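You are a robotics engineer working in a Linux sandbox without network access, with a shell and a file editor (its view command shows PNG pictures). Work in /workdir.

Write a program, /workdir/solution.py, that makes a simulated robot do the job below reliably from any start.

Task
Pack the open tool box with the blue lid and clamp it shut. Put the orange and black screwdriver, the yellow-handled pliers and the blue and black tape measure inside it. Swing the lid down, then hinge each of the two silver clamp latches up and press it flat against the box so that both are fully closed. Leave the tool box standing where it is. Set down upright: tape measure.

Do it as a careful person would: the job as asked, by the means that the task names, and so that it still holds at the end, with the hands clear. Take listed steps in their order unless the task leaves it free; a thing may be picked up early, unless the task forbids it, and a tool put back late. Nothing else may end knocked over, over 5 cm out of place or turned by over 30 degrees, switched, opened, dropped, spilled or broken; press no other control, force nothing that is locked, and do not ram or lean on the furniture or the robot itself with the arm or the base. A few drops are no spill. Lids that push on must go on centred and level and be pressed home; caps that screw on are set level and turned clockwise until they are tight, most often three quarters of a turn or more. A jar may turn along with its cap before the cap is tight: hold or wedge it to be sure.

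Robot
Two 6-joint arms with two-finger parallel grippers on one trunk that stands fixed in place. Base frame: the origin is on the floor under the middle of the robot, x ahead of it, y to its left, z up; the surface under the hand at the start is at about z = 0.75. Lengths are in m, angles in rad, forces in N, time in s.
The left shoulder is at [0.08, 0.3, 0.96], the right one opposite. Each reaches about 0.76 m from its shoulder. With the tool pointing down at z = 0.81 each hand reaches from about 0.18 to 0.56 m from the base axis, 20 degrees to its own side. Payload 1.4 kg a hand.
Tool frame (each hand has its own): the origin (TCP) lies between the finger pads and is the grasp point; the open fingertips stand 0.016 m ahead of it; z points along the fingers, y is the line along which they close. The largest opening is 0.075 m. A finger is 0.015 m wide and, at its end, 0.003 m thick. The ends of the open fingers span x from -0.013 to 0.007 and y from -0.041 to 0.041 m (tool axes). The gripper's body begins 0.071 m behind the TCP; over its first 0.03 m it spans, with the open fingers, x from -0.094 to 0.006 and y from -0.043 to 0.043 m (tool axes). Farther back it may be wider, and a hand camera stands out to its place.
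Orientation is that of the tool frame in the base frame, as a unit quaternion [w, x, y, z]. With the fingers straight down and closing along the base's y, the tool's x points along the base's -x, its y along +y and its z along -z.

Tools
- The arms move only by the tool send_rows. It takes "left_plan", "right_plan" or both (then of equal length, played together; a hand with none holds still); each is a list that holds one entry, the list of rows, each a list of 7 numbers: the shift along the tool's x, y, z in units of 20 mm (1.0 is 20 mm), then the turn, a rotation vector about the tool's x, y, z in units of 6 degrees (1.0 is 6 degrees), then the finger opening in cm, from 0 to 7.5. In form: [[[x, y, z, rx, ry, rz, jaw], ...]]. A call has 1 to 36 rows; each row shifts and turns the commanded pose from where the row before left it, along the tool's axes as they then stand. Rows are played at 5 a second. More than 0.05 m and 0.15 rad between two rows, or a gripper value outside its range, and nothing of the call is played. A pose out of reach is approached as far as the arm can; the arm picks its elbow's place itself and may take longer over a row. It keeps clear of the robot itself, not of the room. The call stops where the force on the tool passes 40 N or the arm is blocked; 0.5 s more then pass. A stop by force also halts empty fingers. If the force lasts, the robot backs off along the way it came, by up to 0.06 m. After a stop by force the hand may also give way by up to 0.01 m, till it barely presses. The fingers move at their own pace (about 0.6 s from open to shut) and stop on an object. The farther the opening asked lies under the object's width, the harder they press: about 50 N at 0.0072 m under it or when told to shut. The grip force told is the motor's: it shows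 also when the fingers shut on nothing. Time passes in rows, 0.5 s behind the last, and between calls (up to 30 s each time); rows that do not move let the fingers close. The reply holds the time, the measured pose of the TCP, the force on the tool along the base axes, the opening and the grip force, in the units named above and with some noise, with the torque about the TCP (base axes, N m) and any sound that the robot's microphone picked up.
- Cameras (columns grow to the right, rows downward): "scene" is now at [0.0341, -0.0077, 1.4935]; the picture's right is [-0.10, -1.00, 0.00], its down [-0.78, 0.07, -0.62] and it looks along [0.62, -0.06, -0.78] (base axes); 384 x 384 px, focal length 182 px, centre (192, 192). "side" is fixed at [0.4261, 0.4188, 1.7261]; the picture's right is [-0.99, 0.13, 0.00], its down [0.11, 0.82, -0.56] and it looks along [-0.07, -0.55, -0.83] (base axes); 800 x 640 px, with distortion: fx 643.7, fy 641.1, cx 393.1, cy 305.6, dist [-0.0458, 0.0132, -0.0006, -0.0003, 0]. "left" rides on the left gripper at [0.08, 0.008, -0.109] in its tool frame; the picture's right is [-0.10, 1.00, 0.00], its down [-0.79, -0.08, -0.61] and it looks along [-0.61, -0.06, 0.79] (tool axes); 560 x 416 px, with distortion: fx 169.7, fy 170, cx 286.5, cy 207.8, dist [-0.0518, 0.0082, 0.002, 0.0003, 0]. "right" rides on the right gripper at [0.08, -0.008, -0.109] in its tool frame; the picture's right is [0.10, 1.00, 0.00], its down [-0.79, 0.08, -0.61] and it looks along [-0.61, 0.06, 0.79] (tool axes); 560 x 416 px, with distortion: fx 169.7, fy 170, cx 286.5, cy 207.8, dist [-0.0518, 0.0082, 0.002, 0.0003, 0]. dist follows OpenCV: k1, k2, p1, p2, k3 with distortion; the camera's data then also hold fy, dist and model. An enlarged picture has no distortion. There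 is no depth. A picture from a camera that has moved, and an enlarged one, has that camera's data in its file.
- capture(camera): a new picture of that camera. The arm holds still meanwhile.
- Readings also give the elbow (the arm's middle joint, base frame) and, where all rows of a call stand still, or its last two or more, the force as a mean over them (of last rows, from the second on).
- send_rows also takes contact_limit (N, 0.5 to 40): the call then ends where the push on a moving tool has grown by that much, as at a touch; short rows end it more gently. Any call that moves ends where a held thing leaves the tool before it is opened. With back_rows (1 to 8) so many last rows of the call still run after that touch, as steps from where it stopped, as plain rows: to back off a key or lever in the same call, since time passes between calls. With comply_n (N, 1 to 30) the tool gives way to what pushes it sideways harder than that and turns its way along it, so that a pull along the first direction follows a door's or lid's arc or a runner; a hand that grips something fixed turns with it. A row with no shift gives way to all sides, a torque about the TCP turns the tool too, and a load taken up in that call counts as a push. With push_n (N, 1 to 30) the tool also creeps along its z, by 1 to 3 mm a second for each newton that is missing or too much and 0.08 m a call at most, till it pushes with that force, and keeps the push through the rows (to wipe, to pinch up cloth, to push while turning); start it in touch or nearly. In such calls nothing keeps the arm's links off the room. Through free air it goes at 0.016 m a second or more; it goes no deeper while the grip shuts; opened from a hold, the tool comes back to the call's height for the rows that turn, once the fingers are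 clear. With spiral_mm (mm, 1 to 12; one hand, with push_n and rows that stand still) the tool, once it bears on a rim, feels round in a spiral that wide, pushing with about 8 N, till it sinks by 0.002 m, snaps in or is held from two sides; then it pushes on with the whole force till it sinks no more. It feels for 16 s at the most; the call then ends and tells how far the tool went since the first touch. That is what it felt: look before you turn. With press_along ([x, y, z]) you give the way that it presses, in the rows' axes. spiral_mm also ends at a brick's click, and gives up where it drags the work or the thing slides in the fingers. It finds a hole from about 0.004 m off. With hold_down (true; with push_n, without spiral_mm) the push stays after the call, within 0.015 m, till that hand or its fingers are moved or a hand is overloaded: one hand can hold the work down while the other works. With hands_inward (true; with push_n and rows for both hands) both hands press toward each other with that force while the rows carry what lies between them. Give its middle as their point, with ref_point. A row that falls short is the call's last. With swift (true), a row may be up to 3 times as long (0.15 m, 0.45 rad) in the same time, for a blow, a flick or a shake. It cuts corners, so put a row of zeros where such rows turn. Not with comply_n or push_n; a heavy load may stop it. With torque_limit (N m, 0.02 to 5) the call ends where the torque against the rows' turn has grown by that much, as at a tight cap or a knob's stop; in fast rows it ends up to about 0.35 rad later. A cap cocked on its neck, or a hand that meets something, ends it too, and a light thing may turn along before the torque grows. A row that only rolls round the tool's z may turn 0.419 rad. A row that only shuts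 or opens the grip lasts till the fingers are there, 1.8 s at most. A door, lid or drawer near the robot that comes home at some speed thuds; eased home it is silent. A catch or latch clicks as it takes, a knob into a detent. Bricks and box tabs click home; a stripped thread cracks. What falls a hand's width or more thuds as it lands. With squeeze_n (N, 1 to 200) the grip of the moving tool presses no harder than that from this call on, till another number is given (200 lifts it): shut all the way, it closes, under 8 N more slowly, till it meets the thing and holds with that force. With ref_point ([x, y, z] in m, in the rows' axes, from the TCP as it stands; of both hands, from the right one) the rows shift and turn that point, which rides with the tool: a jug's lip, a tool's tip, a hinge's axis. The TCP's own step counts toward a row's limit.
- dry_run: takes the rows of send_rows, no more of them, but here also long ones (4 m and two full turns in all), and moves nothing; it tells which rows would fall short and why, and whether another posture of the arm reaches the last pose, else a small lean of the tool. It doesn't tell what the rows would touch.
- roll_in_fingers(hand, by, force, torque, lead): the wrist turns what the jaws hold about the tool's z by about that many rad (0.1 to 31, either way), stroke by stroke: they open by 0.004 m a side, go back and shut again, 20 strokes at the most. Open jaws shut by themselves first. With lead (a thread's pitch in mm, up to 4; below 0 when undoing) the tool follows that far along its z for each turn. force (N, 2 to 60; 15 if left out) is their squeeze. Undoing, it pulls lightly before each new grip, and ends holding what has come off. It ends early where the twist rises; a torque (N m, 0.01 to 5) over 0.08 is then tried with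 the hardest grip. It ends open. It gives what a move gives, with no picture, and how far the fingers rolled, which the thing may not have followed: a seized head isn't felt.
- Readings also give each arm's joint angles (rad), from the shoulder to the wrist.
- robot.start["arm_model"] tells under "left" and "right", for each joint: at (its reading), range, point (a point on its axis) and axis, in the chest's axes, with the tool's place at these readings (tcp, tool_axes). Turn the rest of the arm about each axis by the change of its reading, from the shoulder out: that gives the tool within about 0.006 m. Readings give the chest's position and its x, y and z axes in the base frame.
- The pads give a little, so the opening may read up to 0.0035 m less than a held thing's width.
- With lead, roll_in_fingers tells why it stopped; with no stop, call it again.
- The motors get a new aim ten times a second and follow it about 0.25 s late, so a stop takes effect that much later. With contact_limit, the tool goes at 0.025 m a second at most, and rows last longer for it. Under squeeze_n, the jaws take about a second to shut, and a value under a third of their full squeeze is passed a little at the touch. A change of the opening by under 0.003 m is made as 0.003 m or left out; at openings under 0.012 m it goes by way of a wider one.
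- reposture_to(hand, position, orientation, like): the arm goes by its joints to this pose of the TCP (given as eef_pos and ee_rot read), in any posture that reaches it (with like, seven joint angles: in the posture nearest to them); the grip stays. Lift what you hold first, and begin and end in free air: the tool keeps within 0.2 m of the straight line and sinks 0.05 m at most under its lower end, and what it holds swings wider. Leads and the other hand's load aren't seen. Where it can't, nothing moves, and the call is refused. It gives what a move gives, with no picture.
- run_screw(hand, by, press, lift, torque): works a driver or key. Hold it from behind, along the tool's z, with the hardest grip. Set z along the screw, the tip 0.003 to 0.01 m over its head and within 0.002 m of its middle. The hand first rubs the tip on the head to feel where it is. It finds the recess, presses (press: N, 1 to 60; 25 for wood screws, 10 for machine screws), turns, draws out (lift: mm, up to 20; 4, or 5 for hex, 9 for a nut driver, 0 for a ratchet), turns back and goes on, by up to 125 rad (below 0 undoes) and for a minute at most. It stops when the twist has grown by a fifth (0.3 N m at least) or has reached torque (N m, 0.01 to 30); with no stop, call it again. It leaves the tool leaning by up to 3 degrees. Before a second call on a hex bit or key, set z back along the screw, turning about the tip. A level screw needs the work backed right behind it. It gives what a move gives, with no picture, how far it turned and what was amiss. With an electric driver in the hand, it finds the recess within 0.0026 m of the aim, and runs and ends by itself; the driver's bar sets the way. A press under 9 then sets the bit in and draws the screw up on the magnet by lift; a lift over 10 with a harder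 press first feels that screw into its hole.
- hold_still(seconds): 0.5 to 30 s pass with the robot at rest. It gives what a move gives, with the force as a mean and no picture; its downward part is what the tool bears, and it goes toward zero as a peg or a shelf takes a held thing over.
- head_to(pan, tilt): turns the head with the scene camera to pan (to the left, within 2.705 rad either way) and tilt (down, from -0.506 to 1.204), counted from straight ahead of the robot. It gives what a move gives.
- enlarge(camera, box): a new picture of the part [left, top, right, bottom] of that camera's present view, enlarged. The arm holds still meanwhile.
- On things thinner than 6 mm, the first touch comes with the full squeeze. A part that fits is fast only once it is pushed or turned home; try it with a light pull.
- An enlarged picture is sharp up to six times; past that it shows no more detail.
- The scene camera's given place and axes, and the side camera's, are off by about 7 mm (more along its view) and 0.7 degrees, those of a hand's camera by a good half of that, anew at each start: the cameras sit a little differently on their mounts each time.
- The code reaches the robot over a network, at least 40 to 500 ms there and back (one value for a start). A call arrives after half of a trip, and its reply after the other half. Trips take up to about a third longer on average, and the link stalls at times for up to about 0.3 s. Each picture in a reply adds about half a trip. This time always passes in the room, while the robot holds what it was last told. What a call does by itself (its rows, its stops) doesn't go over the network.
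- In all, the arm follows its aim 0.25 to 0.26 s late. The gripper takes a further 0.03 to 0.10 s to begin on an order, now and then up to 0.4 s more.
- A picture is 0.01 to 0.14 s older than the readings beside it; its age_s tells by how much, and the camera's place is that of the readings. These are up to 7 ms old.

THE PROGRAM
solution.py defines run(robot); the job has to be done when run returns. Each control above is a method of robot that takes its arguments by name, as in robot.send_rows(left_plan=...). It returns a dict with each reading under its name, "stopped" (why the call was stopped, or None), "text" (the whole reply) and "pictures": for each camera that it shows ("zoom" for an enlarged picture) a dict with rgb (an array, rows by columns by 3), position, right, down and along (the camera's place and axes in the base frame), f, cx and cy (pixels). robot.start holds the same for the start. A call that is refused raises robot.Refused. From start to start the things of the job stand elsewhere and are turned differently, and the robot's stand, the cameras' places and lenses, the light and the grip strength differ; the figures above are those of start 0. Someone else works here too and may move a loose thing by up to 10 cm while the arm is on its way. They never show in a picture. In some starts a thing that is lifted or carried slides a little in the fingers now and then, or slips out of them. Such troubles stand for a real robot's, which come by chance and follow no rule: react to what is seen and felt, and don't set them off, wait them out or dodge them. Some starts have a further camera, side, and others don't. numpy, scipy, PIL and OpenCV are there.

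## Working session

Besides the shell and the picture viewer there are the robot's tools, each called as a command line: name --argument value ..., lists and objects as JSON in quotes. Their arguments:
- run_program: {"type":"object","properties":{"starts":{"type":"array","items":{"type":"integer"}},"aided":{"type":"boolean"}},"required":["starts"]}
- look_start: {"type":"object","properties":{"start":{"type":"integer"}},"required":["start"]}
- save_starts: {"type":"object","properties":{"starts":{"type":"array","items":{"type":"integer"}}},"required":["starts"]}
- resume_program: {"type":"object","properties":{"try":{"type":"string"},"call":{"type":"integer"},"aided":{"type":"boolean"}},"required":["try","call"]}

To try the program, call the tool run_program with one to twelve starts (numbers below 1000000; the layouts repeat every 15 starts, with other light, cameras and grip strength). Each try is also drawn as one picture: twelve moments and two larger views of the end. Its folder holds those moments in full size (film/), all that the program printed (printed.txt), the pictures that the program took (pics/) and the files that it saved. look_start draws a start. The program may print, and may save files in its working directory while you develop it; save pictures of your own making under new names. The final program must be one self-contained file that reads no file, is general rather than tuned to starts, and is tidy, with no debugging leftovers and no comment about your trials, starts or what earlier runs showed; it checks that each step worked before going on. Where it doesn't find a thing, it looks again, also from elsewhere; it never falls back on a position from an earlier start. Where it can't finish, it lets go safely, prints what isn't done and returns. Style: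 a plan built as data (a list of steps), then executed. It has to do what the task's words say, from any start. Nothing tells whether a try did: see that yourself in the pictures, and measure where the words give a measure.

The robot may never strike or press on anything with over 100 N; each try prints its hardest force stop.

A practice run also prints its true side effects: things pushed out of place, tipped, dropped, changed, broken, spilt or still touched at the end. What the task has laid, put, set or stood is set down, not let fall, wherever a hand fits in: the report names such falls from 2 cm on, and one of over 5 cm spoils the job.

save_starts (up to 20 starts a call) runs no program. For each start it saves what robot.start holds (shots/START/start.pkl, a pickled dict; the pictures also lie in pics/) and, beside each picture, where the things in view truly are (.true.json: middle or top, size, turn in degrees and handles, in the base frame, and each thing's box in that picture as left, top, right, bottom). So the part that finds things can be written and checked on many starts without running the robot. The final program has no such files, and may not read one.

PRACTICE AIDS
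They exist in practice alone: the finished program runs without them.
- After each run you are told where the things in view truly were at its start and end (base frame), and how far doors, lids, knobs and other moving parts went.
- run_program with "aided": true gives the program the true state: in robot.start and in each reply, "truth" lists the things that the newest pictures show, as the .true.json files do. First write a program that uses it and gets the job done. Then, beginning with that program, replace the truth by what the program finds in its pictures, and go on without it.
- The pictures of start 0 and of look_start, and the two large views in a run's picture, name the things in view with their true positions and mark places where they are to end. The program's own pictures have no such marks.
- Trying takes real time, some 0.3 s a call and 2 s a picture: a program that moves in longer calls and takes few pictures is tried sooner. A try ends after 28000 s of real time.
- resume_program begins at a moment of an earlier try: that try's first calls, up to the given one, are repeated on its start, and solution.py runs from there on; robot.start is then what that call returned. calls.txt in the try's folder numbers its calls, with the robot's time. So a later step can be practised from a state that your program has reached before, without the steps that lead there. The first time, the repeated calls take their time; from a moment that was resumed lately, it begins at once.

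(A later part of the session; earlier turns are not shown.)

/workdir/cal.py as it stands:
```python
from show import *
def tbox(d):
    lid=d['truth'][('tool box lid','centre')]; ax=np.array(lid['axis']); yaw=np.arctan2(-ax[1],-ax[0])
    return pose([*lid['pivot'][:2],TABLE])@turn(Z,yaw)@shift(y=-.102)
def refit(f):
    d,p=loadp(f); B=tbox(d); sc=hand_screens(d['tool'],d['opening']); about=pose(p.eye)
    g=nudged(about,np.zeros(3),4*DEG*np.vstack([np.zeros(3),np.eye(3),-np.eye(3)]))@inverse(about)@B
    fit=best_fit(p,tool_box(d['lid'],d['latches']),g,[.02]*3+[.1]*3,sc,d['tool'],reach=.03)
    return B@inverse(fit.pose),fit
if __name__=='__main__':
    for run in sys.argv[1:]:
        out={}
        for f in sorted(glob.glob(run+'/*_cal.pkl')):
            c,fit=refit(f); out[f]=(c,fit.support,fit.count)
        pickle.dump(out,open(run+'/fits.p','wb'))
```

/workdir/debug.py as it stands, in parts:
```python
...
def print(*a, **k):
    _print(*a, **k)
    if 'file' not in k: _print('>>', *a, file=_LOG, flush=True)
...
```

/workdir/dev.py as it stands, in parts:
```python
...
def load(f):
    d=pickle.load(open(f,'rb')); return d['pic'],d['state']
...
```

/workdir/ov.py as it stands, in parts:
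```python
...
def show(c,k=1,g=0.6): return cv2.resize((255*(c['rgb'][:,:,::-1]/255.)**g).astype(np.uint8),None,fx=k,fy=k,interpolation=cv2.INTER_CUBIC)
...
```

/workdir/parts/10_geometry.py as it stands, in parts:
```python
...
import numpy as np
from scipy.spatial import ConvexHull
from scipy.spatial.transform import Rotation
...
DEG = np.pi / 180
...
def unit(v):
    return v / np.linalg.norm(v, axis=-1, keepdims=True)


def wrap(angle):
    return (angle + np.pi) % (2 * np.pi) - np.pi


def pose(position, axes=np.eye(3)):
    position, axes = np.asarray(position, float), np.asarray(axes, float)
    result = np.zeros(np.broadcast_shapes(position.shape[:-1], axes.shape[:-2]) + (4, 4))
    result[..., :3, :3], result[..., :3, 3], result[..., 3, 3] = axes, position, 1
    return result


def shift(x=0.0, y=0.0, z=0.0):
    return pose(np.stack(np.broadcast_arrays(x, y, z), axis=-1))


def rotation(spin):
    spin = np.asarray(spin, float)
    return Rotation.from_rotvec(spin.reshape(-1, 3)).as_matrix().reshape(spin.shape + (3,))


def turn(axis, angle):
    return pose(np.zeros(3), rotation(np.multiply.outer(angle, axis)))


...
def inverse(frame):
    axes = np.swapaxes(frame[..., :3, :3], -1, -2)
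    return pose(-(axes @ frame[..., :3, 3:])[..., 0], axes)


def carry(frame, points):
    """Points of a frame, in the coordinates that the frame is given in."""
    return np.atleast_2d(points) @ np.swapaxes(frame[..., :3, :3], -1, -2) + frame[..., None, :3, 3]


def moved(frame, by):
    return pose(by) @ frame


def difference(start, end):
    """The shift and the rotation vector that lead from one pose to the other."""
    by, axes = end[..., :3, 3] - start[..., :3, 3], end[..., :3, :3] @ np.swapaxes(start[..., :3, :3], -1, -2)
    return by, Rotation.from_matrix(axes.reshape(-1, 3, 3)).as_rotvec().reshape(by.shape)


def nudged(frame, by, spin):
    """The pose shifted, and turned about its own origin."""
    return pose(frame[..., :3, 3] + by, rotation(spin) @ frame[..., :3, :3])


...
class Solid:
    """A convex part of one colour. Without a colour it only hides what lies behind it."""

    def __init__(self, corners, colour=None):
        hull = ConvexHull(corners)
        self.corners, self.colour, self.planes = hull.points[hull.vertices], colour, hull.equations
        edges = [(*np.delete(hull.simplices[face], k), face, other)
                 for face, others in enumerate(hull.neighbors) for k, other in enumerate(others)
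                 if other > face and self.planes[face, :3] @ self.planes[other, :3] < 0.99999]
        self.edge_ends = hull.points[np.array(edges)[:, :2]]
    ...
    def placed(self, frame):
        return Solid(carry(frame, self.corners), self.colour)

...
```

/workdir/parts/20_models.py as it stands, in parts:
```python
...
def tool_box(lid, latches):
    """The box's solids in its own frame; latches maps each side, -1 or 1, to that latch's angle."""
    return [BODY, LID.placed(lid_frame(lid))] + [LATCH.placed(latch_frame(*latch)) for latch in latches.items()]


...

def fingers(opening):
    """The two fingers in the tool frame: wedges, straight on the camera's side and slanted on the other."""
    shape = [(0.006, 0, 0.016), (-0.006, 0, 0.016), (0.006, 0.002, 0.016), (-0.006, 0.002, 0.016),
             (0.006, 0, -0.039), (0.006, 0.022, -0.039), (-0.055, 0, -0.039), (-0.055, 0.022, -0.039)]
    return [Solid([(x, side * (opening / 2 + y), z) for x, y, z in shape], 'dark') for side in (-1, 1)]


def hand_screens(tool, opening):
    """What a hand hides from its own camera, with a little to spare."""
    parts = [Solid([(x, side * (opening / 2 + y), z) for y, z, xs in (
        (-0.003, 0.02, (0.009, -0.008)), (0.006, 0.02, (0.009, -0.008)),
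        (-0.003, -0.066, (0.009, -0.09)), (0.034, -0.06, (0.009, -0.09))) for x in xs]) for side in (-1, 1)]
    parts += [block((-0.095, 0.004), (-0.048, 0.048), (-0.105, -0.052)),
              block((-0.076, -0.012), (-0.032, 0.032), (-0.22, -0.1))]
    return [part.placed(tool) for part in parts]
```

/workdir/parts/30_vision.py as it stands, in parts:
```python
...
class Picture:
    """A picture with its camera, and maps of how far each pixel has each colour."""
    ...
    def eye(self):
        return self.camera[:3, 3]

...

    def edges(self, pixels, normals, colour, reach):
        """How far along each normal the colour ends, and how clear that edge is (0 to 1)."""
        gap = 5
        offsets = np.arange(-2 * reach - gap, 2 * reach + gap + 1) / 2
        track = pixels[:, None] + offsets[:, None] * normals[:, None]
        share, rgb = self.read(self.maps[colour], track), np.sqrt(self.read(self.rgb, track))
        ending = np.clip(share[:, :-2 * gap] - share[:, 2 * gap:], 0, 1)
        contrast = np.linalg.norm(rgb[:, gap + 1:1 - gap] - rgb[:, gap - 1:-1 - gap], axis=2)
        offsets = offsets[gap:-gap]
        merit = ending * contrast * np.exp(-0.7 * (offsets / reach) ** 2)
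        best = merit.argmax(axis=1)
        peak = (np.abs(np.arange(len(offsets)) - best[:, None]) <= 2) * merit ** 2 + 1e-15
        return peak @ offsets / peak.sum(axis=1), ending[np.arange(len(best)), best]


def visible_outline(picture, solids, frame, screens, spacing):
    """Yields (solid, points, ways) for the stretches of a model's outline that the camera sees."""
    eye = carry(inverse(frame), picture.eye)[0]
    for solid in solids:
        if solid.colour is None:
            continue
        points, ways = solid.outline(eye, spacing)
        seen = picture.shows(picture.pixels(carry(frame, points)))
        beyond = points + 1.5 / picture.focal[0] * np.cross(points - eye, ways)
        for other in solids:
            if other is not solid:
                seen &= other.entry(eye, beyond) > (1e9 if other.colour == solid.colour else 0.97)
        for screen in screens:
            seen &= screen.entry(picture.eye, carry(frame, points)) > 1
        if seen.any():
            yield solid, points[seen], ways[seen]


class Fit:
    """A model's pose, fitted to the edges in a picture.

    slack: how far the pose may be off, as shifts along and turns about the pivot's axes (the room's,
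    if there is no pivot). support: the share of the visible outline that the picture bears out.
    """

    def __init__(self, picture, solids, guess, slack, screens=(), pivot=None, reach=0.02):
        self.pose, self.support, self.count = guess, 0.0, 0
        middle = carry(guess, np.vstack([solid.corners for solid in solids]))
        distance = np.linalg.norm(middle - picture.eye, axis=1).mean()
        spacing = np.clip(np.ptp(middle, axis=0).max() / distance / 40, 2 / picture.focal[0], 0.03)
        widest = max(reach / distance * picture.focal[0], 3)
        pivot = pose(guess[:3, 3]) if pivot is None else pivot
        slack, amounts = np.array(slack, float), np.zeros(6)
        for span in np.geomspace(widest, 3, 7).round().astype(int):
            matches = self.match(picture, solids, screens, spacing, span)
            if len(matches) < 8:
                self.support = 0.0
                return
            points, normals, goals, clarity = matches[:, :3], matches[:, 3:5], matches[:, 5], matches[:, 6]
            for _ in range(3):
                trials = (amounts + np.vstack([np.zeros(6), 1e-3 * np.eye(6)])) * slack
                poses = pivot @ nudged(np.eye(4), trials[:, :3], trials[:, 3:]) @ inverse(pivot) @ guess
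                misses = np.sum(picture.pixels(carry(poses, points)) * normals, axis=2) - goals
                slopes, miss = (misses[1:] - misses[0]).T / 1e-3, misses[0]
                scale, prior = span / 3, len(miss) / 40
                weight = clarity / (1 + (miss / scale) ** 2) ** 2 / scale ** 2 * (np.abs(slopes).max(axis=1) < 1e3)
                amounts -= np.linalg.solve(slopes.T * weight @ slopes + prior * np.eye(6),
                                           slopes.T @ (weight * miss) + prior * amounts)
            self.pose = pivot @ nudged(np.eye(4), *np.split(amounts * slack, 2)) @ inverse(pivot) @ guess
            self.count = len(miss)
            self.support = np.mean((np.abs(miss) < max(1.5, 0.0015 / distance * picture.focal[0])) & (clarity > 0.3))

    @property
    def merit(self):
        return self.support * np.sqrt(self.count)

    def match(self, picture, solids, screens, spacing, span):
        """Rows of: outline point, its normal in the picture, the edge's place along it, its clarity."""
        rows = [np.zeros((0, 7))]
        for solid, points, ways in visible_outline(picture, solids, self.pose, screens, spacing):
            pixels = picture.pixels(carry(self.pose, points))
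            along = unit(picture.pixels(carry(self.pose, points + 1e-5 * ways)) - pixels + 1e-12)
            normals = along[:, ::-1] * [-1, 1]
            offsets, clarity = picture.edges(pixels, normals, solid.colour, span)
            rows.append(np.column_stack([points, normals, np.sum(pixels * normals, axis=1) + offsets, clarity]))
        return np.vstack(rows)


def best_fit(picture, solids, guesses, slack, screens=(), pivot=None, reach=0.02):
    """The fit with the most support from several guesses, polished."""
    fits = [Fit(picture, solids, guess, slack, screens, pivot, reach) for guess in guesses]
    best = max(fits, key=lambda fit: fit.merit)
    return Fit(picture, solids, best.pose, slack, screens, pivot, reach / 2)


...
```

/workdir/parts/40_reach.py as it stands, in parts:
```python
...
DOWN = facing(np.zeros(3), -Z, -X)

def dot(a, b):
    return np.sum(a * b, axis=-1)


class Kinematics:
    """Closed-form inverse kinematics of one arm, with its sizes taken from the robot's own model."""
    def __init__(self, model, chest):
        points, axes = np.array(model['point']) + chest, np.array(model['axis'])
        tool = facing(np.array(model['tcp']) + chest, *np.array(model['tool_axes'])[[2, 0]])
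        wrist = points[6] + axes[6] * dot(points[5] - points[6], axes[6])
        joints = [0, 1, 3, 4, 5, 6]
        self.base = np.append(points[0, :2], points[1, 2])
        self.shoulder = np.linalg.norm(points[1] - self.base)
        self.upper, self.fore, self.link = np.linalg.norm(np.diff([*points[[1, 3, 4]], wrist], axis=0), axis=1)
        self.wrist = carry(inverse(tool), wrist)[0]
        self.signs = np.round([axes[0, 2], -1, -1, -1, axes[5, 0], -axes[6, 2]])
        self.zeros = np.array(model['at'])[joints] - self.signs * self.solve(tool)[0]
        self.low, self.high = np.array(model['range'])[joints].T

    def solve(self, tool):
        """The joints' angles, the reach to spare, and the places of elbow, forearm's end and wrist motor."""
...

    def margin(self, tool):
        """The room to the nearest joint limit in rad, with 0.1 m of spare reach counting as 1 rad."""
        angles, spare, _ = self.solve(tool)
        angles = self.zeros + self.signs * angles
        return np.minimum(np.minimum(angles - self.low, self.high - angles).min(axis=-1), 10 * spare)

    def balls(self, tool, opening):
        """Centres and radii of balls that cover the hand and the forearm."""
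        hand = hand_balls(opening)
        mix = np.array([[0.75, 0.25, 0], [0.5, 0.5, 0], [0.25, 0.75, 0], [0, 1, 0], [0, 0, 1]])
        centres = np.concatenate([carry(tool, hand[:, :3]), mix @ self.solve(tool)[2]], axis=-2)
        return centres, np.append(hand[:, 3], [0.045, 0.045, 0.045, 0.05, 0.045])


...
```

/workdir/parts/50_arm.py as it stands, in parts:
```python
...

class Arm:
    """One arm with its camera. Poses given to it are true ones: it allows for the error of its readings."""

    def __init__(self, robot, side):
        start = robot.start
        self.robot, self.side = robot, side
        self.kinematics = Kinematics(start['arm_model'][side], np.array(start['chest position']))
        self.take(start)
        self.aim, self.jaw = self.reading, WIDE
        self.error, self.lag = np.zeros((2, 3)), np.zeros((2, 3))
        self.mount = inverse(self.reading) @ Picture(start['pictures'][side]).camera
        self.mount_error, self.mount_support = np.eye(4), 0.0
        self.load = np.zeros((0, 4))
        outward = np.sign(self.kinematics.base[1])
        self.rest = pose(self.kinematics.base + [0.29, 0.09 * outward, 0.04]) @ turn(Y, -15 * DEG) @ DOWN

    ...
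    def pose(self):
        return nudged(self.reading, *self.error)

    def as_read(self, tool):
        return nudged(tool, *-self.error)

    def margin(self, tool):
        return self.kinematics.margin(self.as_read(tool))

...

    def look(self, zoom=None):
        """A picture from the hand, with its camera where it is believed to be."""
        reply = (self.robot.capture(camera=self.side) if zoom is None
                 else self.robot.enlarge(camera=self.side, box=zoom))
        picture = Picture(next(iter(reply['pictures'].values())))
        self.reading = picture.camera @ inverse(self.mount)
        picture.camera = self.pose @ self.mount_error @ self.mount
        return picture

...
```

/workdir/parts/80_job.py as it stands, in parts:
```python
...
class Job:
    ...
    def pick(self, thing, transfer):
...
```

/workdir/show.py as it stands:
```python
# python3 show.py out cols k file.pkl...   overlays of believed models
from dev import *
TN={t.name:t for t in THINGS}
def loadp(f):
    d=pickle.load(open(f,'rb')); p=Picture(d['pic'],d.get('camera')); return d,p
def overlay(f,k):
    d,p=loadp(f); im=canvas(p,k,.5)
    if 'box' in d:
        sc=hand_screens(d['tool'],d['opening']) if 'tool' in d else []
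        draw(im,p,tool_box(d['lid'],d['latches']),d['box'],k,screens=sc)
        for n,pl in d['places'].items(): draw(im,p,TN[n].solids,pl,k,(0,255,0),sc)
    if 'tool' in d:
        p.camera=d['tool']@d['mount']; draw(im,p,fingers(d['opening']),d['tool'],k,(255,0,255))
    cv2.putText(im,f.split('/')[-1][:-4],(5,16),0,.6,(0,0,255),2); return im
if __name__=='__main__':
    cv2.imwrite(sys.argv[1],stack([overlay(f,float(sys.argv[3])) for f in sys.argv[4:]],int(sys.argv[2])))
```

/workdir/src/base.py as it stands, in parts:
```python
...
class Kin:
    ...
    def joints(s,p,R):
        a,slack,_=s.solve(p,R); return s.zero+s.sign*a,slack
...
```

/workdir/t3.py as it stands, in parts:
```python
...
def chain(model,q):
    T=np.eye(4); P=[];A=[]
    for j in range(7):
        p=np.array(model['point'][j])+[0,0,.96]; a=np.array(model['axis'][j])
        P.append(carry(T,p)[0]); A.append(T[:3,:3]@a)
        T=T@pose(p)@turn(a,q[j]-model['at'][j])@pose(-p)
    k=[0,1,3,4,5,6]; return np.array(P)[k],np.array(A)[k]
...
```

View /workdir/v/a.png

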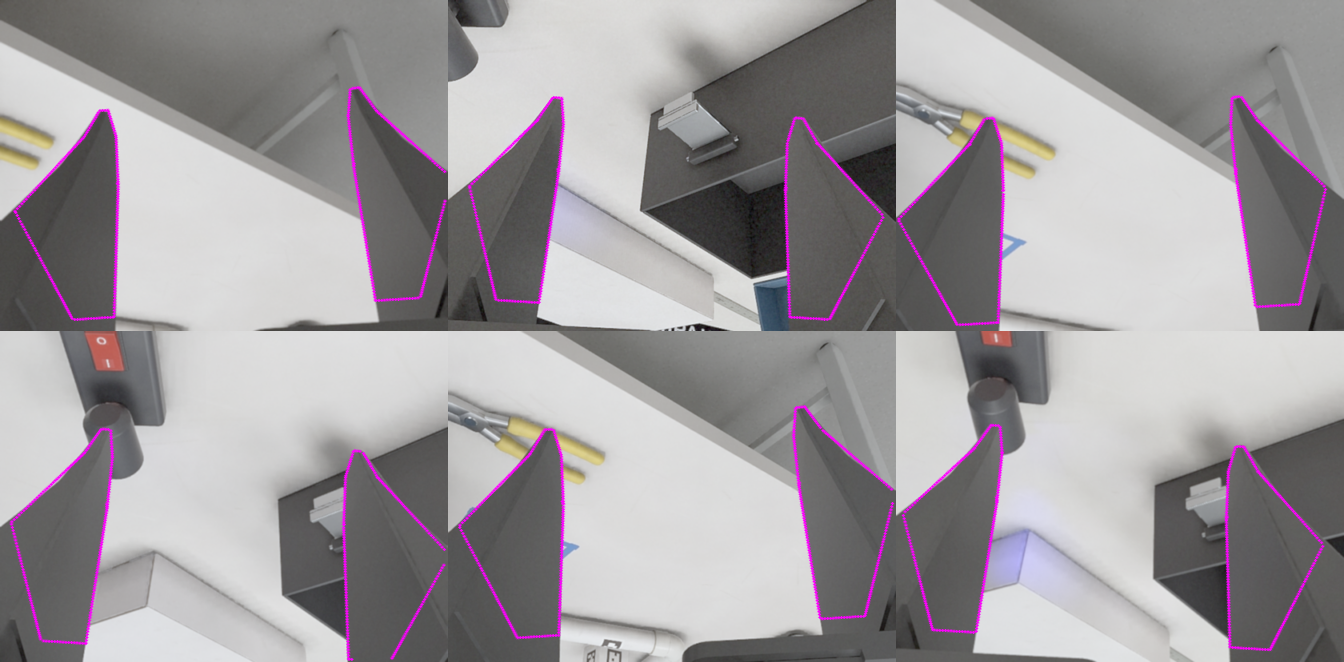

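```bash
cd /workdir; python3 - <<'EOF'
p='parts/20_models.py'; s=open(p).read()
a=s.index('def fingers'); b=s.index('def hand_screens')
s=s[:a]+'''def fingers(opening):
    """The two fingers in the tool frame: wedges, straight on the camera's side and slanted on the other."""
    sections = [[(x, opening / 2 + y, z) for x in xs for y in (0.0004, thickness)] for z, xs, thickness in (
        (0.016, (0.0048, -0.0053), 0.0032), (0.0046, (0.0033, -0.0169), 0.0056),
        (-0.03, (0.0067, -0.038), 0.0129), (-0.05, (0.008, -0.08), 0.024))]
    return [Solid(np.vstack(sections[k:k + 2]) * [1, side, 1], colour)
            for side in (-1, 1) for k, colour in enumerate(('dark', 'dark', None))]


'''+s[b:]
open(p,'w').write(s)
p='parts/10_geometry.py'; s=open(p).read()
s=s.replace("from scipy.spatial import ConvexHull","from scipy.optimize import least_squares\nfrom scipy.spatial import ConvexHull")
s=s.replace("Without a colour it only hides what lies behind it.","Without a colour it only hides edges.")
open(p,'w').write(s)

p='parts/30_vision.py'; s=open(p).read()
s=s.replace("(1e9 if other.colour == solid.colour else 0.97)","(1e9 if other.colour in (solid.colour, None) else 0.97)")
a=s.index('    def edges('); b=s.index('def visible_outline')
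s=s[:a]+'''    def edges(self, pixels, normals, colour, reach):
        """How far along each normal the colour ends, and how clear that edge is (0 to 1).

        Where the colour goes on all the way, as with black before black, the clarity is not a number.
        """
        gap = 5
        offsets = np.arange(-2 * reach - gap, 2 * reach + gap + 1) / 2
        track = pixels[:, None] + offsets[:, None] * normals[:, None]
        share, rgb = self.read(self.maps[colour], track), np.sqrt(self.read(self.rgb, track))
        ending = np.clip(share[:, :-2 * gap] - share[:, 2 * gap:], 0, 1)
        contrast = np.linalg.norm(rgb[:, gap + 1:1 - gap] - rgb[:, gap - 1:-1 - gap], axis=2)
        offsets = offsets[gap:-gap]
        merit = ending * contrast * np.exp(-0.7 * (offsets / reach) ** 2)
        best = merit.argmax(axis=1)
        peak = (np.abs(np.arange(len(offsets)) - best[:, None]) <= 2) * merit ** 2 + 1e-15
        clarity = np.where(share.min(axis=1) > 0.6, np.nan, ending[np.arange(len(best)), best])
        return peak @ offsets / peak.sum(axis=1), clarity


'''+s[b:]
a=s.index('class Fit:'); b=s.index('def best_fit')
s=s[:a]+'''class Fit:
    """A model's pose, fitted to the edges in a picture.

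    slack: how far the pose may be off, as shifts along and turns about the pivot's axes (the room's,
    if there is no pivot). reach: how far from the guess edges are looked for.
    support: the share of the visible outline that the picture bears out.
    """

    def __init__(self, picture, solids, guess, slack, screens=(), pivot=None, reach=0.02):
        self.picture, self.pose, self.support, self.count = picture, guess, 0.0, 0
        corners = carry(guess, np.vstack([solid.corners for solid in solids]))
        distance = np.linalg.norm(corners - picture.eye, axis=1).mean()
        spacing = np.clip(np.ptp(corners, axis=0).max() / distance / 40, 2 / picture.focal[0], 0.03)
        pivot = pose(guess[:3, 3]) if pivot is None else pivot

        def poses(amounts):
            return pivot @ nudged(np.eye(4), *np.split(amounts * slack, 2, axis=-1)) @ inverse(pivot) @ guess

        amounts = np.zeros(6)
        for span in np.geomspace(max(reach / distance * picture.focal[0], 3), 3, 7).round().astype(int):
            self.match(solids, screens, spacing, span)
            if len(self.points) < 8:
                return
            for _ in range(3):
                misses = self.misses(poses(amounts + np.vstack([np.zeros(6), 1e-3 * np.eye(6)])))
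                slopes, miss = (misses[1:] - misses[0]).T / 1e-3, misses[0]
                scale, prior = span / 3, len(miss) / 25
                weight = self.clarity / (1 + (miss / scale) ** 2) ** 2 / scale ** 2 * (np.abs(slopes).max(axis=1) < 1e3)
                amounts -= np.linalg.solve(slopes.T * weight @ slopes + prior * np.eye(6),
                                           slopes.T @ (weight * miss) + prior * amounts)
            self.pose = poses(amounts)
        self.count = len(miss)
        self.support = np.mean((np.abs(miss) < max(1.5, 0.0015 / distance * picture.focal[0])) & (self.clarity > 0.3))

    @property
    def merit(self):
        return self.support * np.sqrt(self.count)

    def match(self, solids, screens, spacing, span):
        """Pairs points of the outline with the edges that lie across them, at most span pixels away."""
        picture, rows = self.picture, [np.zeros((0, 7))]
        for solid, points, ways in visible_outline(picture, solids, self.pose, screens, spacing):
            pixels = picture.pixels(carry(self.pose, points))
            along = unit(picture.pixels(carry(self.pose, points + 1e-5 * ways)) - pixels + 1e-12)
            normals = along[:, ::-1] * [-1, 1]
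            offsets, clarity = picture.edges(pixels, normals, solid.colour, span)
            rows.append(np.column_stack([points, normals, dot(pixels, normals) + offsets, clarity])[np.isfinite(clarity)])
        rows = np.vstack(rows)
        self.points, self.normals, self.edges, self.clarity = rows[:, :3], rows[:, 3:5], rows[:, 5], rows[:, 6]

    def misses(self, frame):
        """By how many pixels the paired points miss their edges with the model at a pose."""
        return dot(self.picture.pixels(carry(frame, self.points)), self.normals) - self.edges


'''+s[b:]
open(p,'w').write(s)

p='parts/40_reach.py'; s=open(p).read()
s=s.replace('''def dot(a, b):
    return np.sum(a * b, axis=-1)


''','')
s=s.replace('''        self.low, self.high = np.array(model['range'])[joints].T
''','''        self.low, self.high = np.array(model['range'])[joints].T
        self.points, self.axes, self.home = points[joints], axes[joints], np.array(model['at'])[joints]
''')
a=s.index('    def margin('); b=s.index('    def balls(')
s=s[:a]+'''    def joints(self, tool):
        return self.zeros + self.signs * self.solve(tool)[0]

    def margin(self, tool, offsets):
        """The room to the nearest joint limit in rad, with 0.1 m of spare reach counting as 1 rad."""
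        angles, spare, _ = self.solve(tool)
        angles = self.zeros + self.signs * angles + offsets
        return np.minimum(np.minimum(angles - self.low, self.high - angles).min(axis=-1), 10 * spare)

    def bent(self, tool, offsets):
        """Where the tool gets to from a pose when the joints turn on by the offsets."""
        turns = self.joints(tool) - self.home
        steps = [pose(self.points) @ pose(np.zeros(3), rotation(self.axes * angles[:, None])) @ pose(-self.points)
                 for angles in (turns + offsets, turns)]
        return np.linalg.multi_dot(steps[0]) @ inverse(np.linalg.multi_dot(steps[1])) @ tool

'''+s[b:]
open(p,'w').write(s)
p='parts/10_geometry.py'; s=open(p).read()
s=s.replace('''def wrap(angle)''','''def dot(a, b):
    return np.sum(a * b, axis=-1)


def wrap(angle)''')
open(p,'w').write(s)

p='parts/50_arm.py'; s=open(p).read()
s=s.replace('''class Arm:
    """One arm''','''class Calibration:
    """What an arm's readings don't tell: how its base is shifted, its joints are offset and its camera sits."""

    SPREAD = np.array([0.012, 0.012, 0.004] + [0.02, 0.025, 0.025, 0.05, 0.035, 0.07] + [0.004] * 3 + [0.005] * 3)

    def __init__(self, kinematics, mount):
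        self.kinematics, self.nominal_mount, self.views = kinematics, mount, []
        self.adopt(np.zeros(15))

    def adopt(self, amounts):
        self.amounts = amounts
        self.base, self.offsets, by, spin = np.split(amounts * self.SPREAD, [3, 9, 12])
        self.mount = nudged(self.nominal_mount, by, spin)

    def true(self, reading):
        return moved(self.kinematics.bent(reading, self.offsets), self.base)

    def read(self, tool):
        return self.kinematics.bent(moved(tool, -self.base), -self.offsets)

    def add(self, fit, reading=None, frame=np.eye(4)):
        """Learns from the fit of a model of known frame; without a reading, the model is part of the hand."""
        self.views.append((fit, reading, frame))
        self.adopt(least_squares(self.misses, self.amounts, loss='soft_l1', diff_step=None, ftol=1e-4).x)

    def misses(self, amounts):
        self.adopt(amounts)
        misses = [amounts]
        for fit, reading, frame in self.views:
            camera = self.mount if reading is None else self.true(reading) @ self.mount
            miss = fit.misses(fit.picture.camera @ inverse(camera) @ frame)
            trust = fit.clarity * (np.abs(fit.misses(fit.pose)) < 2)
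            misses.append(miss * np.sqrt(trust * 25 / fit.count))
        return np.concatenate(misses)


class Arm:
    """One arm''')
s=s.replace('''        self.mount_error, self.mount_support = np.eye(4), 0.0
''','''        self.calibration, self.calibrated = Calibration(self.kinematics, self.mount), False
''')
s=s.replace("return nudged(self.reading, *self.error)","return nudged(self.calibration.true(self.reading), *self.error)")
s=s.replace("return nudged(tool, *-self.error)","return self.calibration.read(nudged(tool, *-self.error))")
s=s.replace("return self.kinematics.margin(self.as_read(tool))","return self.kinematics.margin(moved(tool, -self.calibration.base), -self.calibration.offsets)")
a=s.index('    def look(')
s=s[:a]+'''    def look(self):
        """A picture from the hand, with its camera where it is believed to be."""
        picture = Picture(self.robot.capture(camera=self.side)['pictures'][self.side])
        self.reading = picture.camera @ inverse(self.mount)
        picture.camera = self.pose @ self.calibration.mount
        return picture

    def screens(self):
        return hand_screens(self.pose, self.opening)

    def learn(self, solids, frame, screens):
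        """Improves the calibration by how the fingers and a thing of known place show. Tells whether that does."""
        picture = self.look()
        about, spins = pose(picture.eye), 4 * DEG * np.vstack([np.zeros(3), np.eye(3), -np.eye(3)])
        guesses = nudged(about, np.zeros(3), spins) @ inverse(about) @ frame
        far = best_fit(picture, solids, guesses, [0.02] * 3 + [0.1] * 3, self.screens() + screens, self.pose, 0.03)
        near = Fit(picture, fingers(self.opening), self.pose, [0.005] * 3 + [0] * 3, reach=0.01)
        if near.support > 0.7 and near.count > 20:
            self.calibration.add(near)
        shows = far.support > 0.55 and far.count > 50
        if shows:
            self.calibration.add(far, self.reading, frame)
        return shows

    def sight(self, solids, frame, screens):
        """Takes out what error is left in this posture, by how a thing of known place shows. Gives the picture."""
        self.error[:] = 0
        picture = self.look()
        fit = Fit(picture, solids, frame, [0.003] * 3 + [0.006] * 3, self.screens() + screens, self.pose, 0.015)
        if fit.support > 0.5:
            correction = frame @ inverse(fit.pose)
            self.error[:] = difference(self.pose, correction @ self.pose)
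            picture.camera = correction @ picture.camera
        return picture
'''
s=s.replace(", diff_step=None","")
open(p,'w').write(s)
EOF
cat > t2.py <<'EOF'
from cal import *
exec(open('parts/50_arm.py').read())
import copy
def mk(run,side):
    class R:
        start=start(int(run.split('start')[1]))
        def capture(s,camera): return {'pictures':{camera:s.d['pic']}}
    r=R(); a=Arm(r,side); D=[pickle.load(open(f,'rb')) for f in sorted(glob.glob(run+'/*_cal.pkl'))]
    return a,[d for d in D if d['side']==side and not d['again']]
def feed(a,d,B):
    a.robot.d=d; return a.learn(tool_box(d['lid'],d['latches']),B,[s.placed(B@inverse(d['box'])@pl) for n,pl in d['places'].items() for s in TN[n].solids])
for run in sys.argv[1:]:
    for side in('left','right'):
        a,D=mk(run,side); B=D[0]['box']; t0=time.time(); ok=[feed(a,d,B) for d in D]; full=a.calibration
        print(run[-6:],side,sum(ok),len(full.views),'box err',dd(tbox(D[0]),B),'base',(full.base*1e3).round(1),'dq',(full.offsets/DEG).round(1),'mount',((full.mount-full.nominal_mount)[:3,3]*1e3).round(1))
        px=[np.median(abs(f.misses(f.picture.camera@inverse(full.true(r)@full.mount)@fr)[f.clarity>.4])) for f,r,fr in full.views if r is not None]; print('    px',np.round(np.percentile(px,[10,50,90,100]),2),'%.0fs'%(time.time()-t0))
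        Q=np.array([a.kinematics.joints(d['reading']) for d in D]); rnd=np.random.default_rng(0)
        T=B@shift(rnd.uniform(-.25,.15,3000),rnd.uniform(-.25,.2,3000),rnd.uniform(0,.13,3000)); T=pose(T[:,:3,3])@turn(Y,rnd.uniform(-.8,.5,3000))@turn(X,rnd.uniform(-.6,.6,3000))@turn(Z,rnd.uniform(-2.5,2.5,3000))@DOWN; T=T[a.margin(T)>.2][:60]
        for n in(3,5,7):
            a,_=mk(run,side); pick=[0]
            while len(pick)<n: pick.append(np.linalg.norm(Q[:,None]-Q[pick],axis=2).min(1).argmax())
            for i in pick: feed(a,D[i],B)
            e=np.array([np.r_[difference(full.true(t),a.calibration.true(t))] for t in T]); print('    ',n,'rms',(np.sqrt((e**2).mean(0))*([1e3]*3+[1/DEG]*3)).round(1))
EOF
export OMP_NUM_THREADS=1 OPENBLAS_NUM_THREADS=1; python3 t2.py runs/017_start1 runs/017_start7 > v/a.txt & python3 t2.py runs/017_start0; wait; cat v/a.txt
```

```text
start0 left 25 48 box err mm [ 5.  14.9 -0. ] deg [0.  0.  0.8] base [8.7 8.7 6.3] dq [-0.3  0.5  0.7  2.4  1.  -1.2] mount [-1.1  0.9  2.3]
    px [0.69 0.98 1.21 2.22] 23s
     3 rms [ 8.6  5.8 13.3  1.1  3.1  0.7]
     5 rms [4.5 1.9 7.  0.6 1.5 0.7]
     7 rms [2.5 0.9 4.1 0.5 0.9 0.6]
start0 right 26 50 box err mm [ 5.  14.9 -0. ] deg [0.  0.  0.8] base [-3.7  9.9  8.8] dq [ 1.   0.2  0.7 -2.8  1.2 -1. ] mount [ 2.5 -1.2 -3.7]
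    px [0.58 0.73 1.25 2.2 ] 24s
     3 rms [4.3 1.7 2.3 0.6 1.2 0.3]
     5 rms [3.6 1.4 2.2 0.4 0.7 0.3]
     7 rms [2.7 0.6 1.7 0.2 0.3 0.1]
start1 left 26 49 box err mm [-0.2 -1.7 -0. ] deg [ 0.   0.  -0.5] base [17.4  5.1  0. ] dq [ 0.7  0.7 -0.3  4.4 -0.5  0.2] mount [2.5 2.9 2.1]
    px [0.63 0.84 1.23 1.49] 24s
     3 rms [2.1 2.9 1.  0.2 0.2 0.1]
     5 rms [1.2 2.3 0.8 0.1 0.2 0.3]
     7 rms [1.1 2.  0.4 0.1 0.2 0.4]
start1 right 26 50 box err mm [-0.2 -1.7 -0. ] deg [ 0.   0.  -0.5] base [0.2 0.8 0.9] dq [ 0.1 -0.2  0.1  0.8  1.  -2. ] mount [-0.9 -0.4  1.6]
    px [0.5  0.72 0.92 1.18] 26s
     3 rms [1.9 1.  2.  0.1 0.2 0.2]
     5 rms [0.4 0.8 0.7 0.1 0.1 0.2]
     7 rms [0.3 0.4 0.8 0.1 0.1 0.3]
start7 left 25 49 box err mm [-5.1  7.2 -0. ] deg [0.  0.  0.1] base [-4.7  9.5  2.9] dq [ 0.1  0.4 -0.   0.6 -0.5 -0.8] mount [-3.8  2.2  0.6]
    px [0.46 0.72 1.   1.25] 26s
     3 rms [2.7 1.3 2.  0.4 0.5 0.4]
     5 rms [2.7 0.7 1.1 0.2 0.3 0.4]
     7 rms [2.4 0.9 0.4 0.2 0.3 0.4]
start7 right 25 49 box err mm [-5.1  7.2 -0. ] deg [0.  0.  0.1] base [-11.    9.4   4.6] dq [-0.2  0.4 -0.3 -0.8 -0.2 -7.2] mount [ 0.9  2.1 -2.8]
    px [0.51 0.75 0.94 1.2 ] 27s
     3 rms [0.9 1.  1.5 0.1 0.2 0. ]
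     5 rms [0.9 1.3 0.3 0.1 0.2 0. ]
     7 rms [0.9 0.9 0.6 0.1 0.1 0. ]
```

```bash
cd /workdir; python3 - <<'EOF'
p='parts/30_vision.py'; s=open(p).read()
s=s.replace("share, rgb = self.read(self.maps[colour], track), np.sqrt(self.read(self.rgb, track))","share, rgb = self.read(self.maps[colour], track), self.read(self.rgb, track)")
open(p,'w').write(s)
EOF
cat > t2.py <<'EOF'
from cal import *
from t3 import chain
from scipy.optimize import least_squares
def fk(model,q,L=np.zeros(3)):
    T=np.eye(4); pts=np.array(model['point'])+[0,0,.96]
    for j in range(7):
        p=pts[j]
        if j in(3,4,5): T=T@pose(L[j-3]*unit(pts[j]-pts[{3:1,4:3,5:4}[j]]))
        T=T@pose(p)@turn(np.array(model['axis'][j]),q[j]-model['at'][j])@pose(-p)
    return T
for run in sys.argv[1:]:
  for side in('left','right'):
    V=[]
    for f in sorted(glob.glob(run+'/*_cal.pkl')):
        d=pickle.load(open(f,'rb'))
        if d['side']!=side: continue
        c,fit=refit(f)
        if fit.support<.6: continue
        P,A=chain(d['model'],d['q']); T=d['tool']
        ms=[(P[2]+P[1])/2,(P[2]+P[3])/2,P[4],carry(T,[-.03,0,-.1])[0]]; w=[1,1,.5,.7]; fr=[1,2,3,5]
        d['tau']=np.array([sum(wi*9.8*A[j]@np.cross(m-P[j],-Z) for m,wi,k in zip(ms,w,fr) if j<=k) for j in range(6)]); d['dq']=(np.array(d['q'])-d['q0'])[[0,1,3,4,5,6]]
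        d['inv']=inverse(fk(d['model'],np.array(d['q'])))@d['tool']; d['B']=tbox(d); k=(fit.clarity>.4)&(abs(fit.misses(fit.pose))<2); V.append((d,fit,k))
    print(run[-6:],side,len(V),'own %.2f'%np.sqrt(np.mean(np.concatenate([f.misses(f.pose)[k] for d,f,k in V])**2)),'mean %.2f'%np.mean(np.concatenate([f.misses(f.pose)[k] for d,f,k in V])))
    S=np.r_[[.05]*6,[.004]*3,[.005]*3,[.003]*3,[.01]*6,[.01]*6,[.005]*6,[.004]*3]
    for nm,act in(('base',[]),('flex',range(16,21)),('back',range(22,27)),('dir',range(27,33)),('link',range(33,36))):
        ix=np.r_[:15,list(act)].astype(int)
        def res(y):
            x=np.zeros(36); x[ix]=y*S[ix]; out=[]
            for d,f,k in V:
                dq=x[:6]+x[15:21]*d['tau']+x[21:27]*np.tanh(d['tau']/.05)+x[27:33]*np.sign(d['dq'])
                C=pose(x[12:15])@fk(d['model'],np.array(d['q'])+np.insert(dq,2,0),x[33:])@d['inv']@nudged(d['mount'],x[6:9],x[9:12])
                out.append(f.misses(f.picture.camera@inverse(C)@d['B'])[k]*.4)
            return np.concatenate(out+[y])
        r=least_squares(res,np.zeros(len(ix)),loss='soft_l1',ftol=1e-3); x=r.x*S[ix]
        print('   ',nm,'%.2f'%np.sqrt(np.mean((r.fun[:-len(ix)]/.4)**2)),(x[:6]/DEG).round(1),(x[6:9]*1e3).round(1),(x[12:15]*1e3).round(1),(x[15:]*(1e3 if nm=='link' else 1/DEG)).round(2))
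EOF
export OMP_NUM_THREADS=1 OPENBLAS_NUM_THREADS=1; python3 t2.py runs/017_start1  > v/a.txt & python3 t2.py runs/017_start0; wait; cat v/a.txt
```

```text
start0 left 32 own 0.68 mean 0.11
    base 1.35 [ 0.3  0.6  0.7  2.4  0.7 -2. ] [-1.7 -0.6 -2.3] [12.9 -0.7  2.8] []
    flex 1.30 [ 0.3 -0.8 -0.2  2.6  0.9 -2. ] [-1.9 -0.2  0. ] [13.5 -3.   2.4] [ 0.08  0.31 -0.18  1.22  0.32]
    back 1.35 [ 0.3  0.5  0.6  2.4  0.8 -2. ] [-1.4 -0.3 -1.9] [12.6 -1.1  2.8] [0.02 0.03 0.07 0.06 0.1 ]
    dir 1.29 [ 0.4  0.6  0.5  2.5  0.8 -2. ] [-1.8 -0.6 -0.4] [11.9  0.3  3.1] [-0.09 -0.01 -0.03 -0.01 -0.09 -0.08]
    link 1.32 [ 0.4  0.6  0.8  2.2  0.7 -1.9] [-2.1 -0.7 -3.1] [14.9 -2.   4.4] [-1.91 -2.37  0.71]
start0 right 32 own 0.51 mean 0.07
    base 1.33 [ 0.1  0.2  0.8 -2.8  1.3 -1. ] [ 5.  -2.4 -3.1] [-8.7  3.7  9.7] []
    flex 1.15 [ 0.3 -1.1 -2.8 -1.   1.1 -0.8] [ 3.5 -1.4 -7.4] [-4.1  2.5 -2. ] [ 0.11  0.65 -0.99 -0.83 -0.18]
    back 1.17 [ 0.1 -0.1  0.1 -2.   1.2 -1. ] [ 4.2 -2.1 -4.8] [-8.5  3.3  3.9] [ 0.38  0.   -0.07 -0.16  0.08]
    dir 1.15 [ 0.2  0.6  0.1 -2.5  1.2 -1. ] [ 4.8 -1.7 -2.1] [-10.8   2.4   7.9] [-0.19 -0.04 -0.05 -0.06  0.02 -0.14]
    link 1.24 [ 0.1  0.6  0.3 -2.9  1.2 -1. ] [ 4.4 -1.7 -3. ] [-6.6  3.4  5.3] [-0.94 -1.37 -4.98]
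start1 left 32 own 0.64 mean 0.13
    base 1.12 [ 0.3  0.3 -0.5  4.7 -0.5  0.1] [-1.1  2.5 -1.6] [15.8  2.7 -6.9] []
    flex 1.04 [ 0.4 -0.9  0.3  4.5 -0.4  0.2] [-1.5  3.   0.6] [18.1  2.1 -4.8] [ 0.08  0.04  0.09  1.6  -0.06]
    back 1.09 [ 0.3  0.1 -0.   4.4 -0.4  0.2] [-0.9  2.8 -0.3] [16.3  2.5 -4.2] [ 0.01 -0.    0.1   0.13 -0.  ]
    dir 0.93 [ 0.1  0.2 -0.3  4.4 -0.4 -0. ] [-2.5  2.7 -1.5] [13.9  2.1 -7.3] [-0.15  0.03 -0.01 -0.04 -0.03 -0.05]
    link 1.10 [ 0.4  0.3 -0.3  4.5 -0.4  0.2] [-1.6  2.7 -2.2] [16.9  2.4 -6.1] [-0.93 -1.81  0.88]
start1 right 32 own 0.54 mean 0.13
    base 0.79 [ 0.6 -0.  -0.3  1.2  0.9 -1.6] [ 1.8 -0.8  3. ] [ 3.4 -1.4  0.1] []
    flex 0.75 [ 0.6 -0.3 -0.5  1.2  0.9 -1.6] [ 1.8 -0.6  1.6] [ 4.3 -1.3 -1.3] [ 0.02  0.09 -0.08 -0.39  2.86]
    back 0.74 [ 0.6 -0.2 -0.1  1.   0.9 -1.6] [ 2.1 -0.4  1.5] [ 3.7 -1.6 -0.6] [ 0.24 -0.    0.04 -0.11  0.32]
    dir 0.73 [ 0.6  0.1 -0.3  1.2  0.9 -1.6] [ 1.8 -1.   3. ] [ 2.8 -1.6  0.4] [-0.09  0.01 -0.   -0.   -0.04 -0.07]
    link 0.78 [ 0.6  0.1 -0.4  1.2  0.9 -1.6] [ 1.7 -0.6  3.3] [ 3.1 -1.5 -0.8] [ 0.38  0.38 -1.49]
```

```bash
cd /workdir; python3 - <<'EOF'
s=open('t2.py').read()
a=s.index("    S=np.r_"); 
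s=s[:a]+'''    S=np.r_[[.05]*6,[.004]*3,[.005]*3,[.003]*3,[.02]*6,[.02]*6,[.005]*6,[.02]*2,[.03]*4]
    qm=np.mean([d['q'] for d,f,k in V],0)
    for nm,act in(('base',[]),('gain',range(15,21)),('gain2',range(15,27)),('tilt',range(33,35)),('cam',range(35,39)),('all',range(15,35))):
        ix=np.r_[:15,27:33,[a for a in act if not 27<=a<33]].astype(int)
        def res(y):
            x=np.zeros(39); x[ix]=y*S[ix]; out=[]
            for d,f,k in V:
                u=(np.array(d['q'])-qm)[[0,1,3,4,5,6]]
                dq=x[:6]+x[15:21]*np.sin(u)+x[21:27]*(1-np.cos(u))+x[27:33]*np.sign(d['dq']); b=np.array(d['model']['point'][0])+[0,0,.96]
                C=nudged(pose(b),x[12:15],[*x[33:35],0])@pose(-b)@fk(d['model'],np.array(d['q'])+np.insert(dq,2,0))@d['inv']@nudged(d['mount'],x[6:9],x[9:12])
                p=f.picture; f0,k0=p.focal,p.distortion; p.focal=f0*(1+x[35:37]); p.distortion=k0+np.r_[x[37:39],0,0,0]
                out.append(f.misses(f.picture.camera@inverse(C)@d['B'])[k]*.4); p.focal,p.distortion=f0,k0
            return np.concatenate(out+[y])
        r=least_squares(res,np.zeros(len(ix)),loss='soft_l1',ftol=1e-3); x=r.x*S[ix]
        print('   ',nm,'%.2f'%np.sqrt(np.mean((r.fun[:-len(ix)]/.4)**2)),(x[:6]/DEG).round(1),(x[6:9]*1e3).round(1),(x[12:15]*1e3).round(1),(x[21:]/DEG).round(1))
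'''
open('t2.py','w').write(s)
EOF
export OMP_NUM_THREADS=1 OPENBLAS_NUM_THREADS=1; python3 t2.py runs/017_start1  > v/a.txt & python3 t2.py runs/017_start0 >v/b.txt; wait; cat v/b.txt v/a.txt | sed 's/  */ /g'
```

```text
start0 left 32 own 0.68 mean 0.11
 base 1.29 [ 0.4 0.6 0.5 2.5 0.8 -2. ] [-1.8 -0.6 -0.4] [11.9 0.3 3.1] []
 gain 1.25 [ 0.5 -0.5 1.4 2.6 0.9 -2. ] [-2.4 0.1 3.4] [12.2 -1.7 3.4] [-0.2 0.2 -0.5 -0.7 -0.7 -0.1]
 gain2 1.24 [ 0.5 -0.3 1.1 2.8 1. -1.9] [-2.4 0.2 3.4] [12. -1.4 2.9] [-0.2 0.1 -0.4 -0.7 -0.7 -0.2 0.5 0.6 -0.5 -0.3 0.4 -0.1]
 tilt 1.22 [ 0.2 1.3 0.5 2.5 0.4 -1.8] [-2.1 -0.4 -1.6] [11.6 -0.6 -1. ] [ 0. -1.2]
 cam 1.25 [ 0.3 0.8 0.6 2.4 0.8 -2.1] [-2.8 -0.3 3.4] [11.1 -0.3 4.8] [-0.7 -0.5 -0.4 0.1]
 all 1.17 [ 0.3 0.4 0.8 3.2 0.4 -1.7] [-2.9 -0.2 1.7] [13. -2.8 -3.6] [ 0.2 0.1 -0.5 -1. -0.5 -0.1 -0.1 1.7 -0.7 -0.2 0.2 -0.2 -0.2 -1.5]
start0 right 32 own 0.51 mean 0.07
 base 1.15 [ 0.2 0.6 0.1 -2.5 1.2 -1. ] [ 4.8 -1.7 -2.1] [-10.8 2.4 7.9] []
 gain 1.00 [ 0.3 -0.9 0.2 -1.5 1.1 -0.9] [ 3.8 -1.1 -5.2] [-4.9 2.1 -0.4] [ 0.2 1.2 0.4 0.1 0.3 -0. ]
 gain2 0.97 [ 0.4 -0.6 0.3 -1.7 1.1 -0.8] [ 3.5 -1.2 -7.9] [-4.4 2.7 -1.6] [ 0.3 1.3 0.4 0.3 0.7 0.1 -0.7 -1.4 0.3 -0.6 -0.1 -0.2]
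 tilt 1.09 [ 0.1 1.5 0.2 -2.8 1.2 -1. ] [ 3.6 -2.4 -2.7] [-11.6 2.9 3.8] [ 0.2 -1.2]
 cam 1.14 [ 0.2 0.6 0.2 -2.6 1.2 -1. ] [ 4.2 -1.7 -1.3] [-10.8 2.3 8.4] [-0.2 -0.2 0. -0. ]
 all 0.95 [ 0.4 0.6 -0.4 -1.5 1.2 -0.9] [ 3.2 -1.7 -3.3] [-7.7 1.8 -2.1] [ 0.1 0.9 0.3 -0.2 -0. 0. -0.5 -1.4 0.6 -0.5 -0.2 -0. 0.3 -1.1]
start1 left 32 own 0.64 mean 0.13
 base 0.93 [ 0.1 0.2 -0.3 4.4 -0.4 -0. ] [-2.5 2.7 -1.5] [13.9 2.1 -7.3] []
 gain 0.90 [ 0.2 -0.4 0.7 4. -0.4 0. ] [-2.5 2.6 0. ] [15.9 1.4 -4.3] [ 0.1 0. -0.3 -0.2 -0.4 0.2]
 gain2 0.88 [ 0.2 -0.7 1.1 3.9 -0.4 -0.1] [-2.5 3.1 -0.1] [16.9 0.9 -4.4] [ 0.2 -0.1 -0.5 -0.2 -0.4 0.3 -0.3 0.1 -0.1 0.6 -0.4 0.4]
 tilt 0.89 [-0.1 0.2 -0.3 4.3 -0.5 -0. ] [-1.3 3.1 -1.7] [13.2 0.8 -6.8] [ 0.5 -0.2]
 cam 0.91 [ 0. 0.3 -0.3 4.4 -0.5 -0. ] [-2.9 2.7 -1.1] [14.2 2. -7.1] [-0.4 -0.5 0.2 -0. ]
 all 0.84 [ 0.1 -0.5 0.8 4.1 -0.6 -0.1] [-1.3 3.9 0.1] [15.9 -0.1 -5.5] [ 0.1 0.1 -0.3 -0.2 -0.4 0.2 -0.6 -0.3 -0.2 0.3 -0.3 0.6 0.4 -0.4]
start1 right 32 own 0.54 mean 0.13
 base 0.73 [ 0.6 0.1 -0.3 1.2 0.9 -1.6] [ 1.8 -1. 3. ] [ 2.8 -1.6 0.4] []
 gain 0.70 [ 0.5 -0.2 -0.4 1.4 0.9 -1.7] [ 1.2 -0.4 1.8] [ 3.5 -1.2 -2.8] [ 0.2 0.3 0.1 -0.1 0.3 -0.2]
 gain2 0.69 [ 0.5 0.1 -0.6 1.4 0.9 -1.8] [ 1.3 -0.7 1.6] [ 2.4 -1.3 -2.7] [ 0.1 0.2 0.1 -0.1 0.3 -0.2 0.1 0.1 -0.2 -0. 0.2 0.3]
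 tilt 0.69 [ 0.4 0.9 -0.3 0.9 0.9 -1.6] [ 0. -1.4 2.2] [ 1.6 -0.7 -1.8] [ 0.1 -0.9]
 cam 0.73 [ 0.6 0.1 -0.4 1.2 0.9 -1.6] [ 2.2 -1.1 2.2] [ 2.9 -1.6 0.3] [0.1 0. 0. 0. ]
 all 0.66 [ 0.4 1. -0.7 1.3 0.8 -1.7] [-0. -1.1 3.4] [ 0.7 -0.8 -2.6] [-0. -0. -0. -0.3 -0.1 -0.1 -0.1 -0. -0. -0. 0.3 0.2 0.1 -1. ]
```

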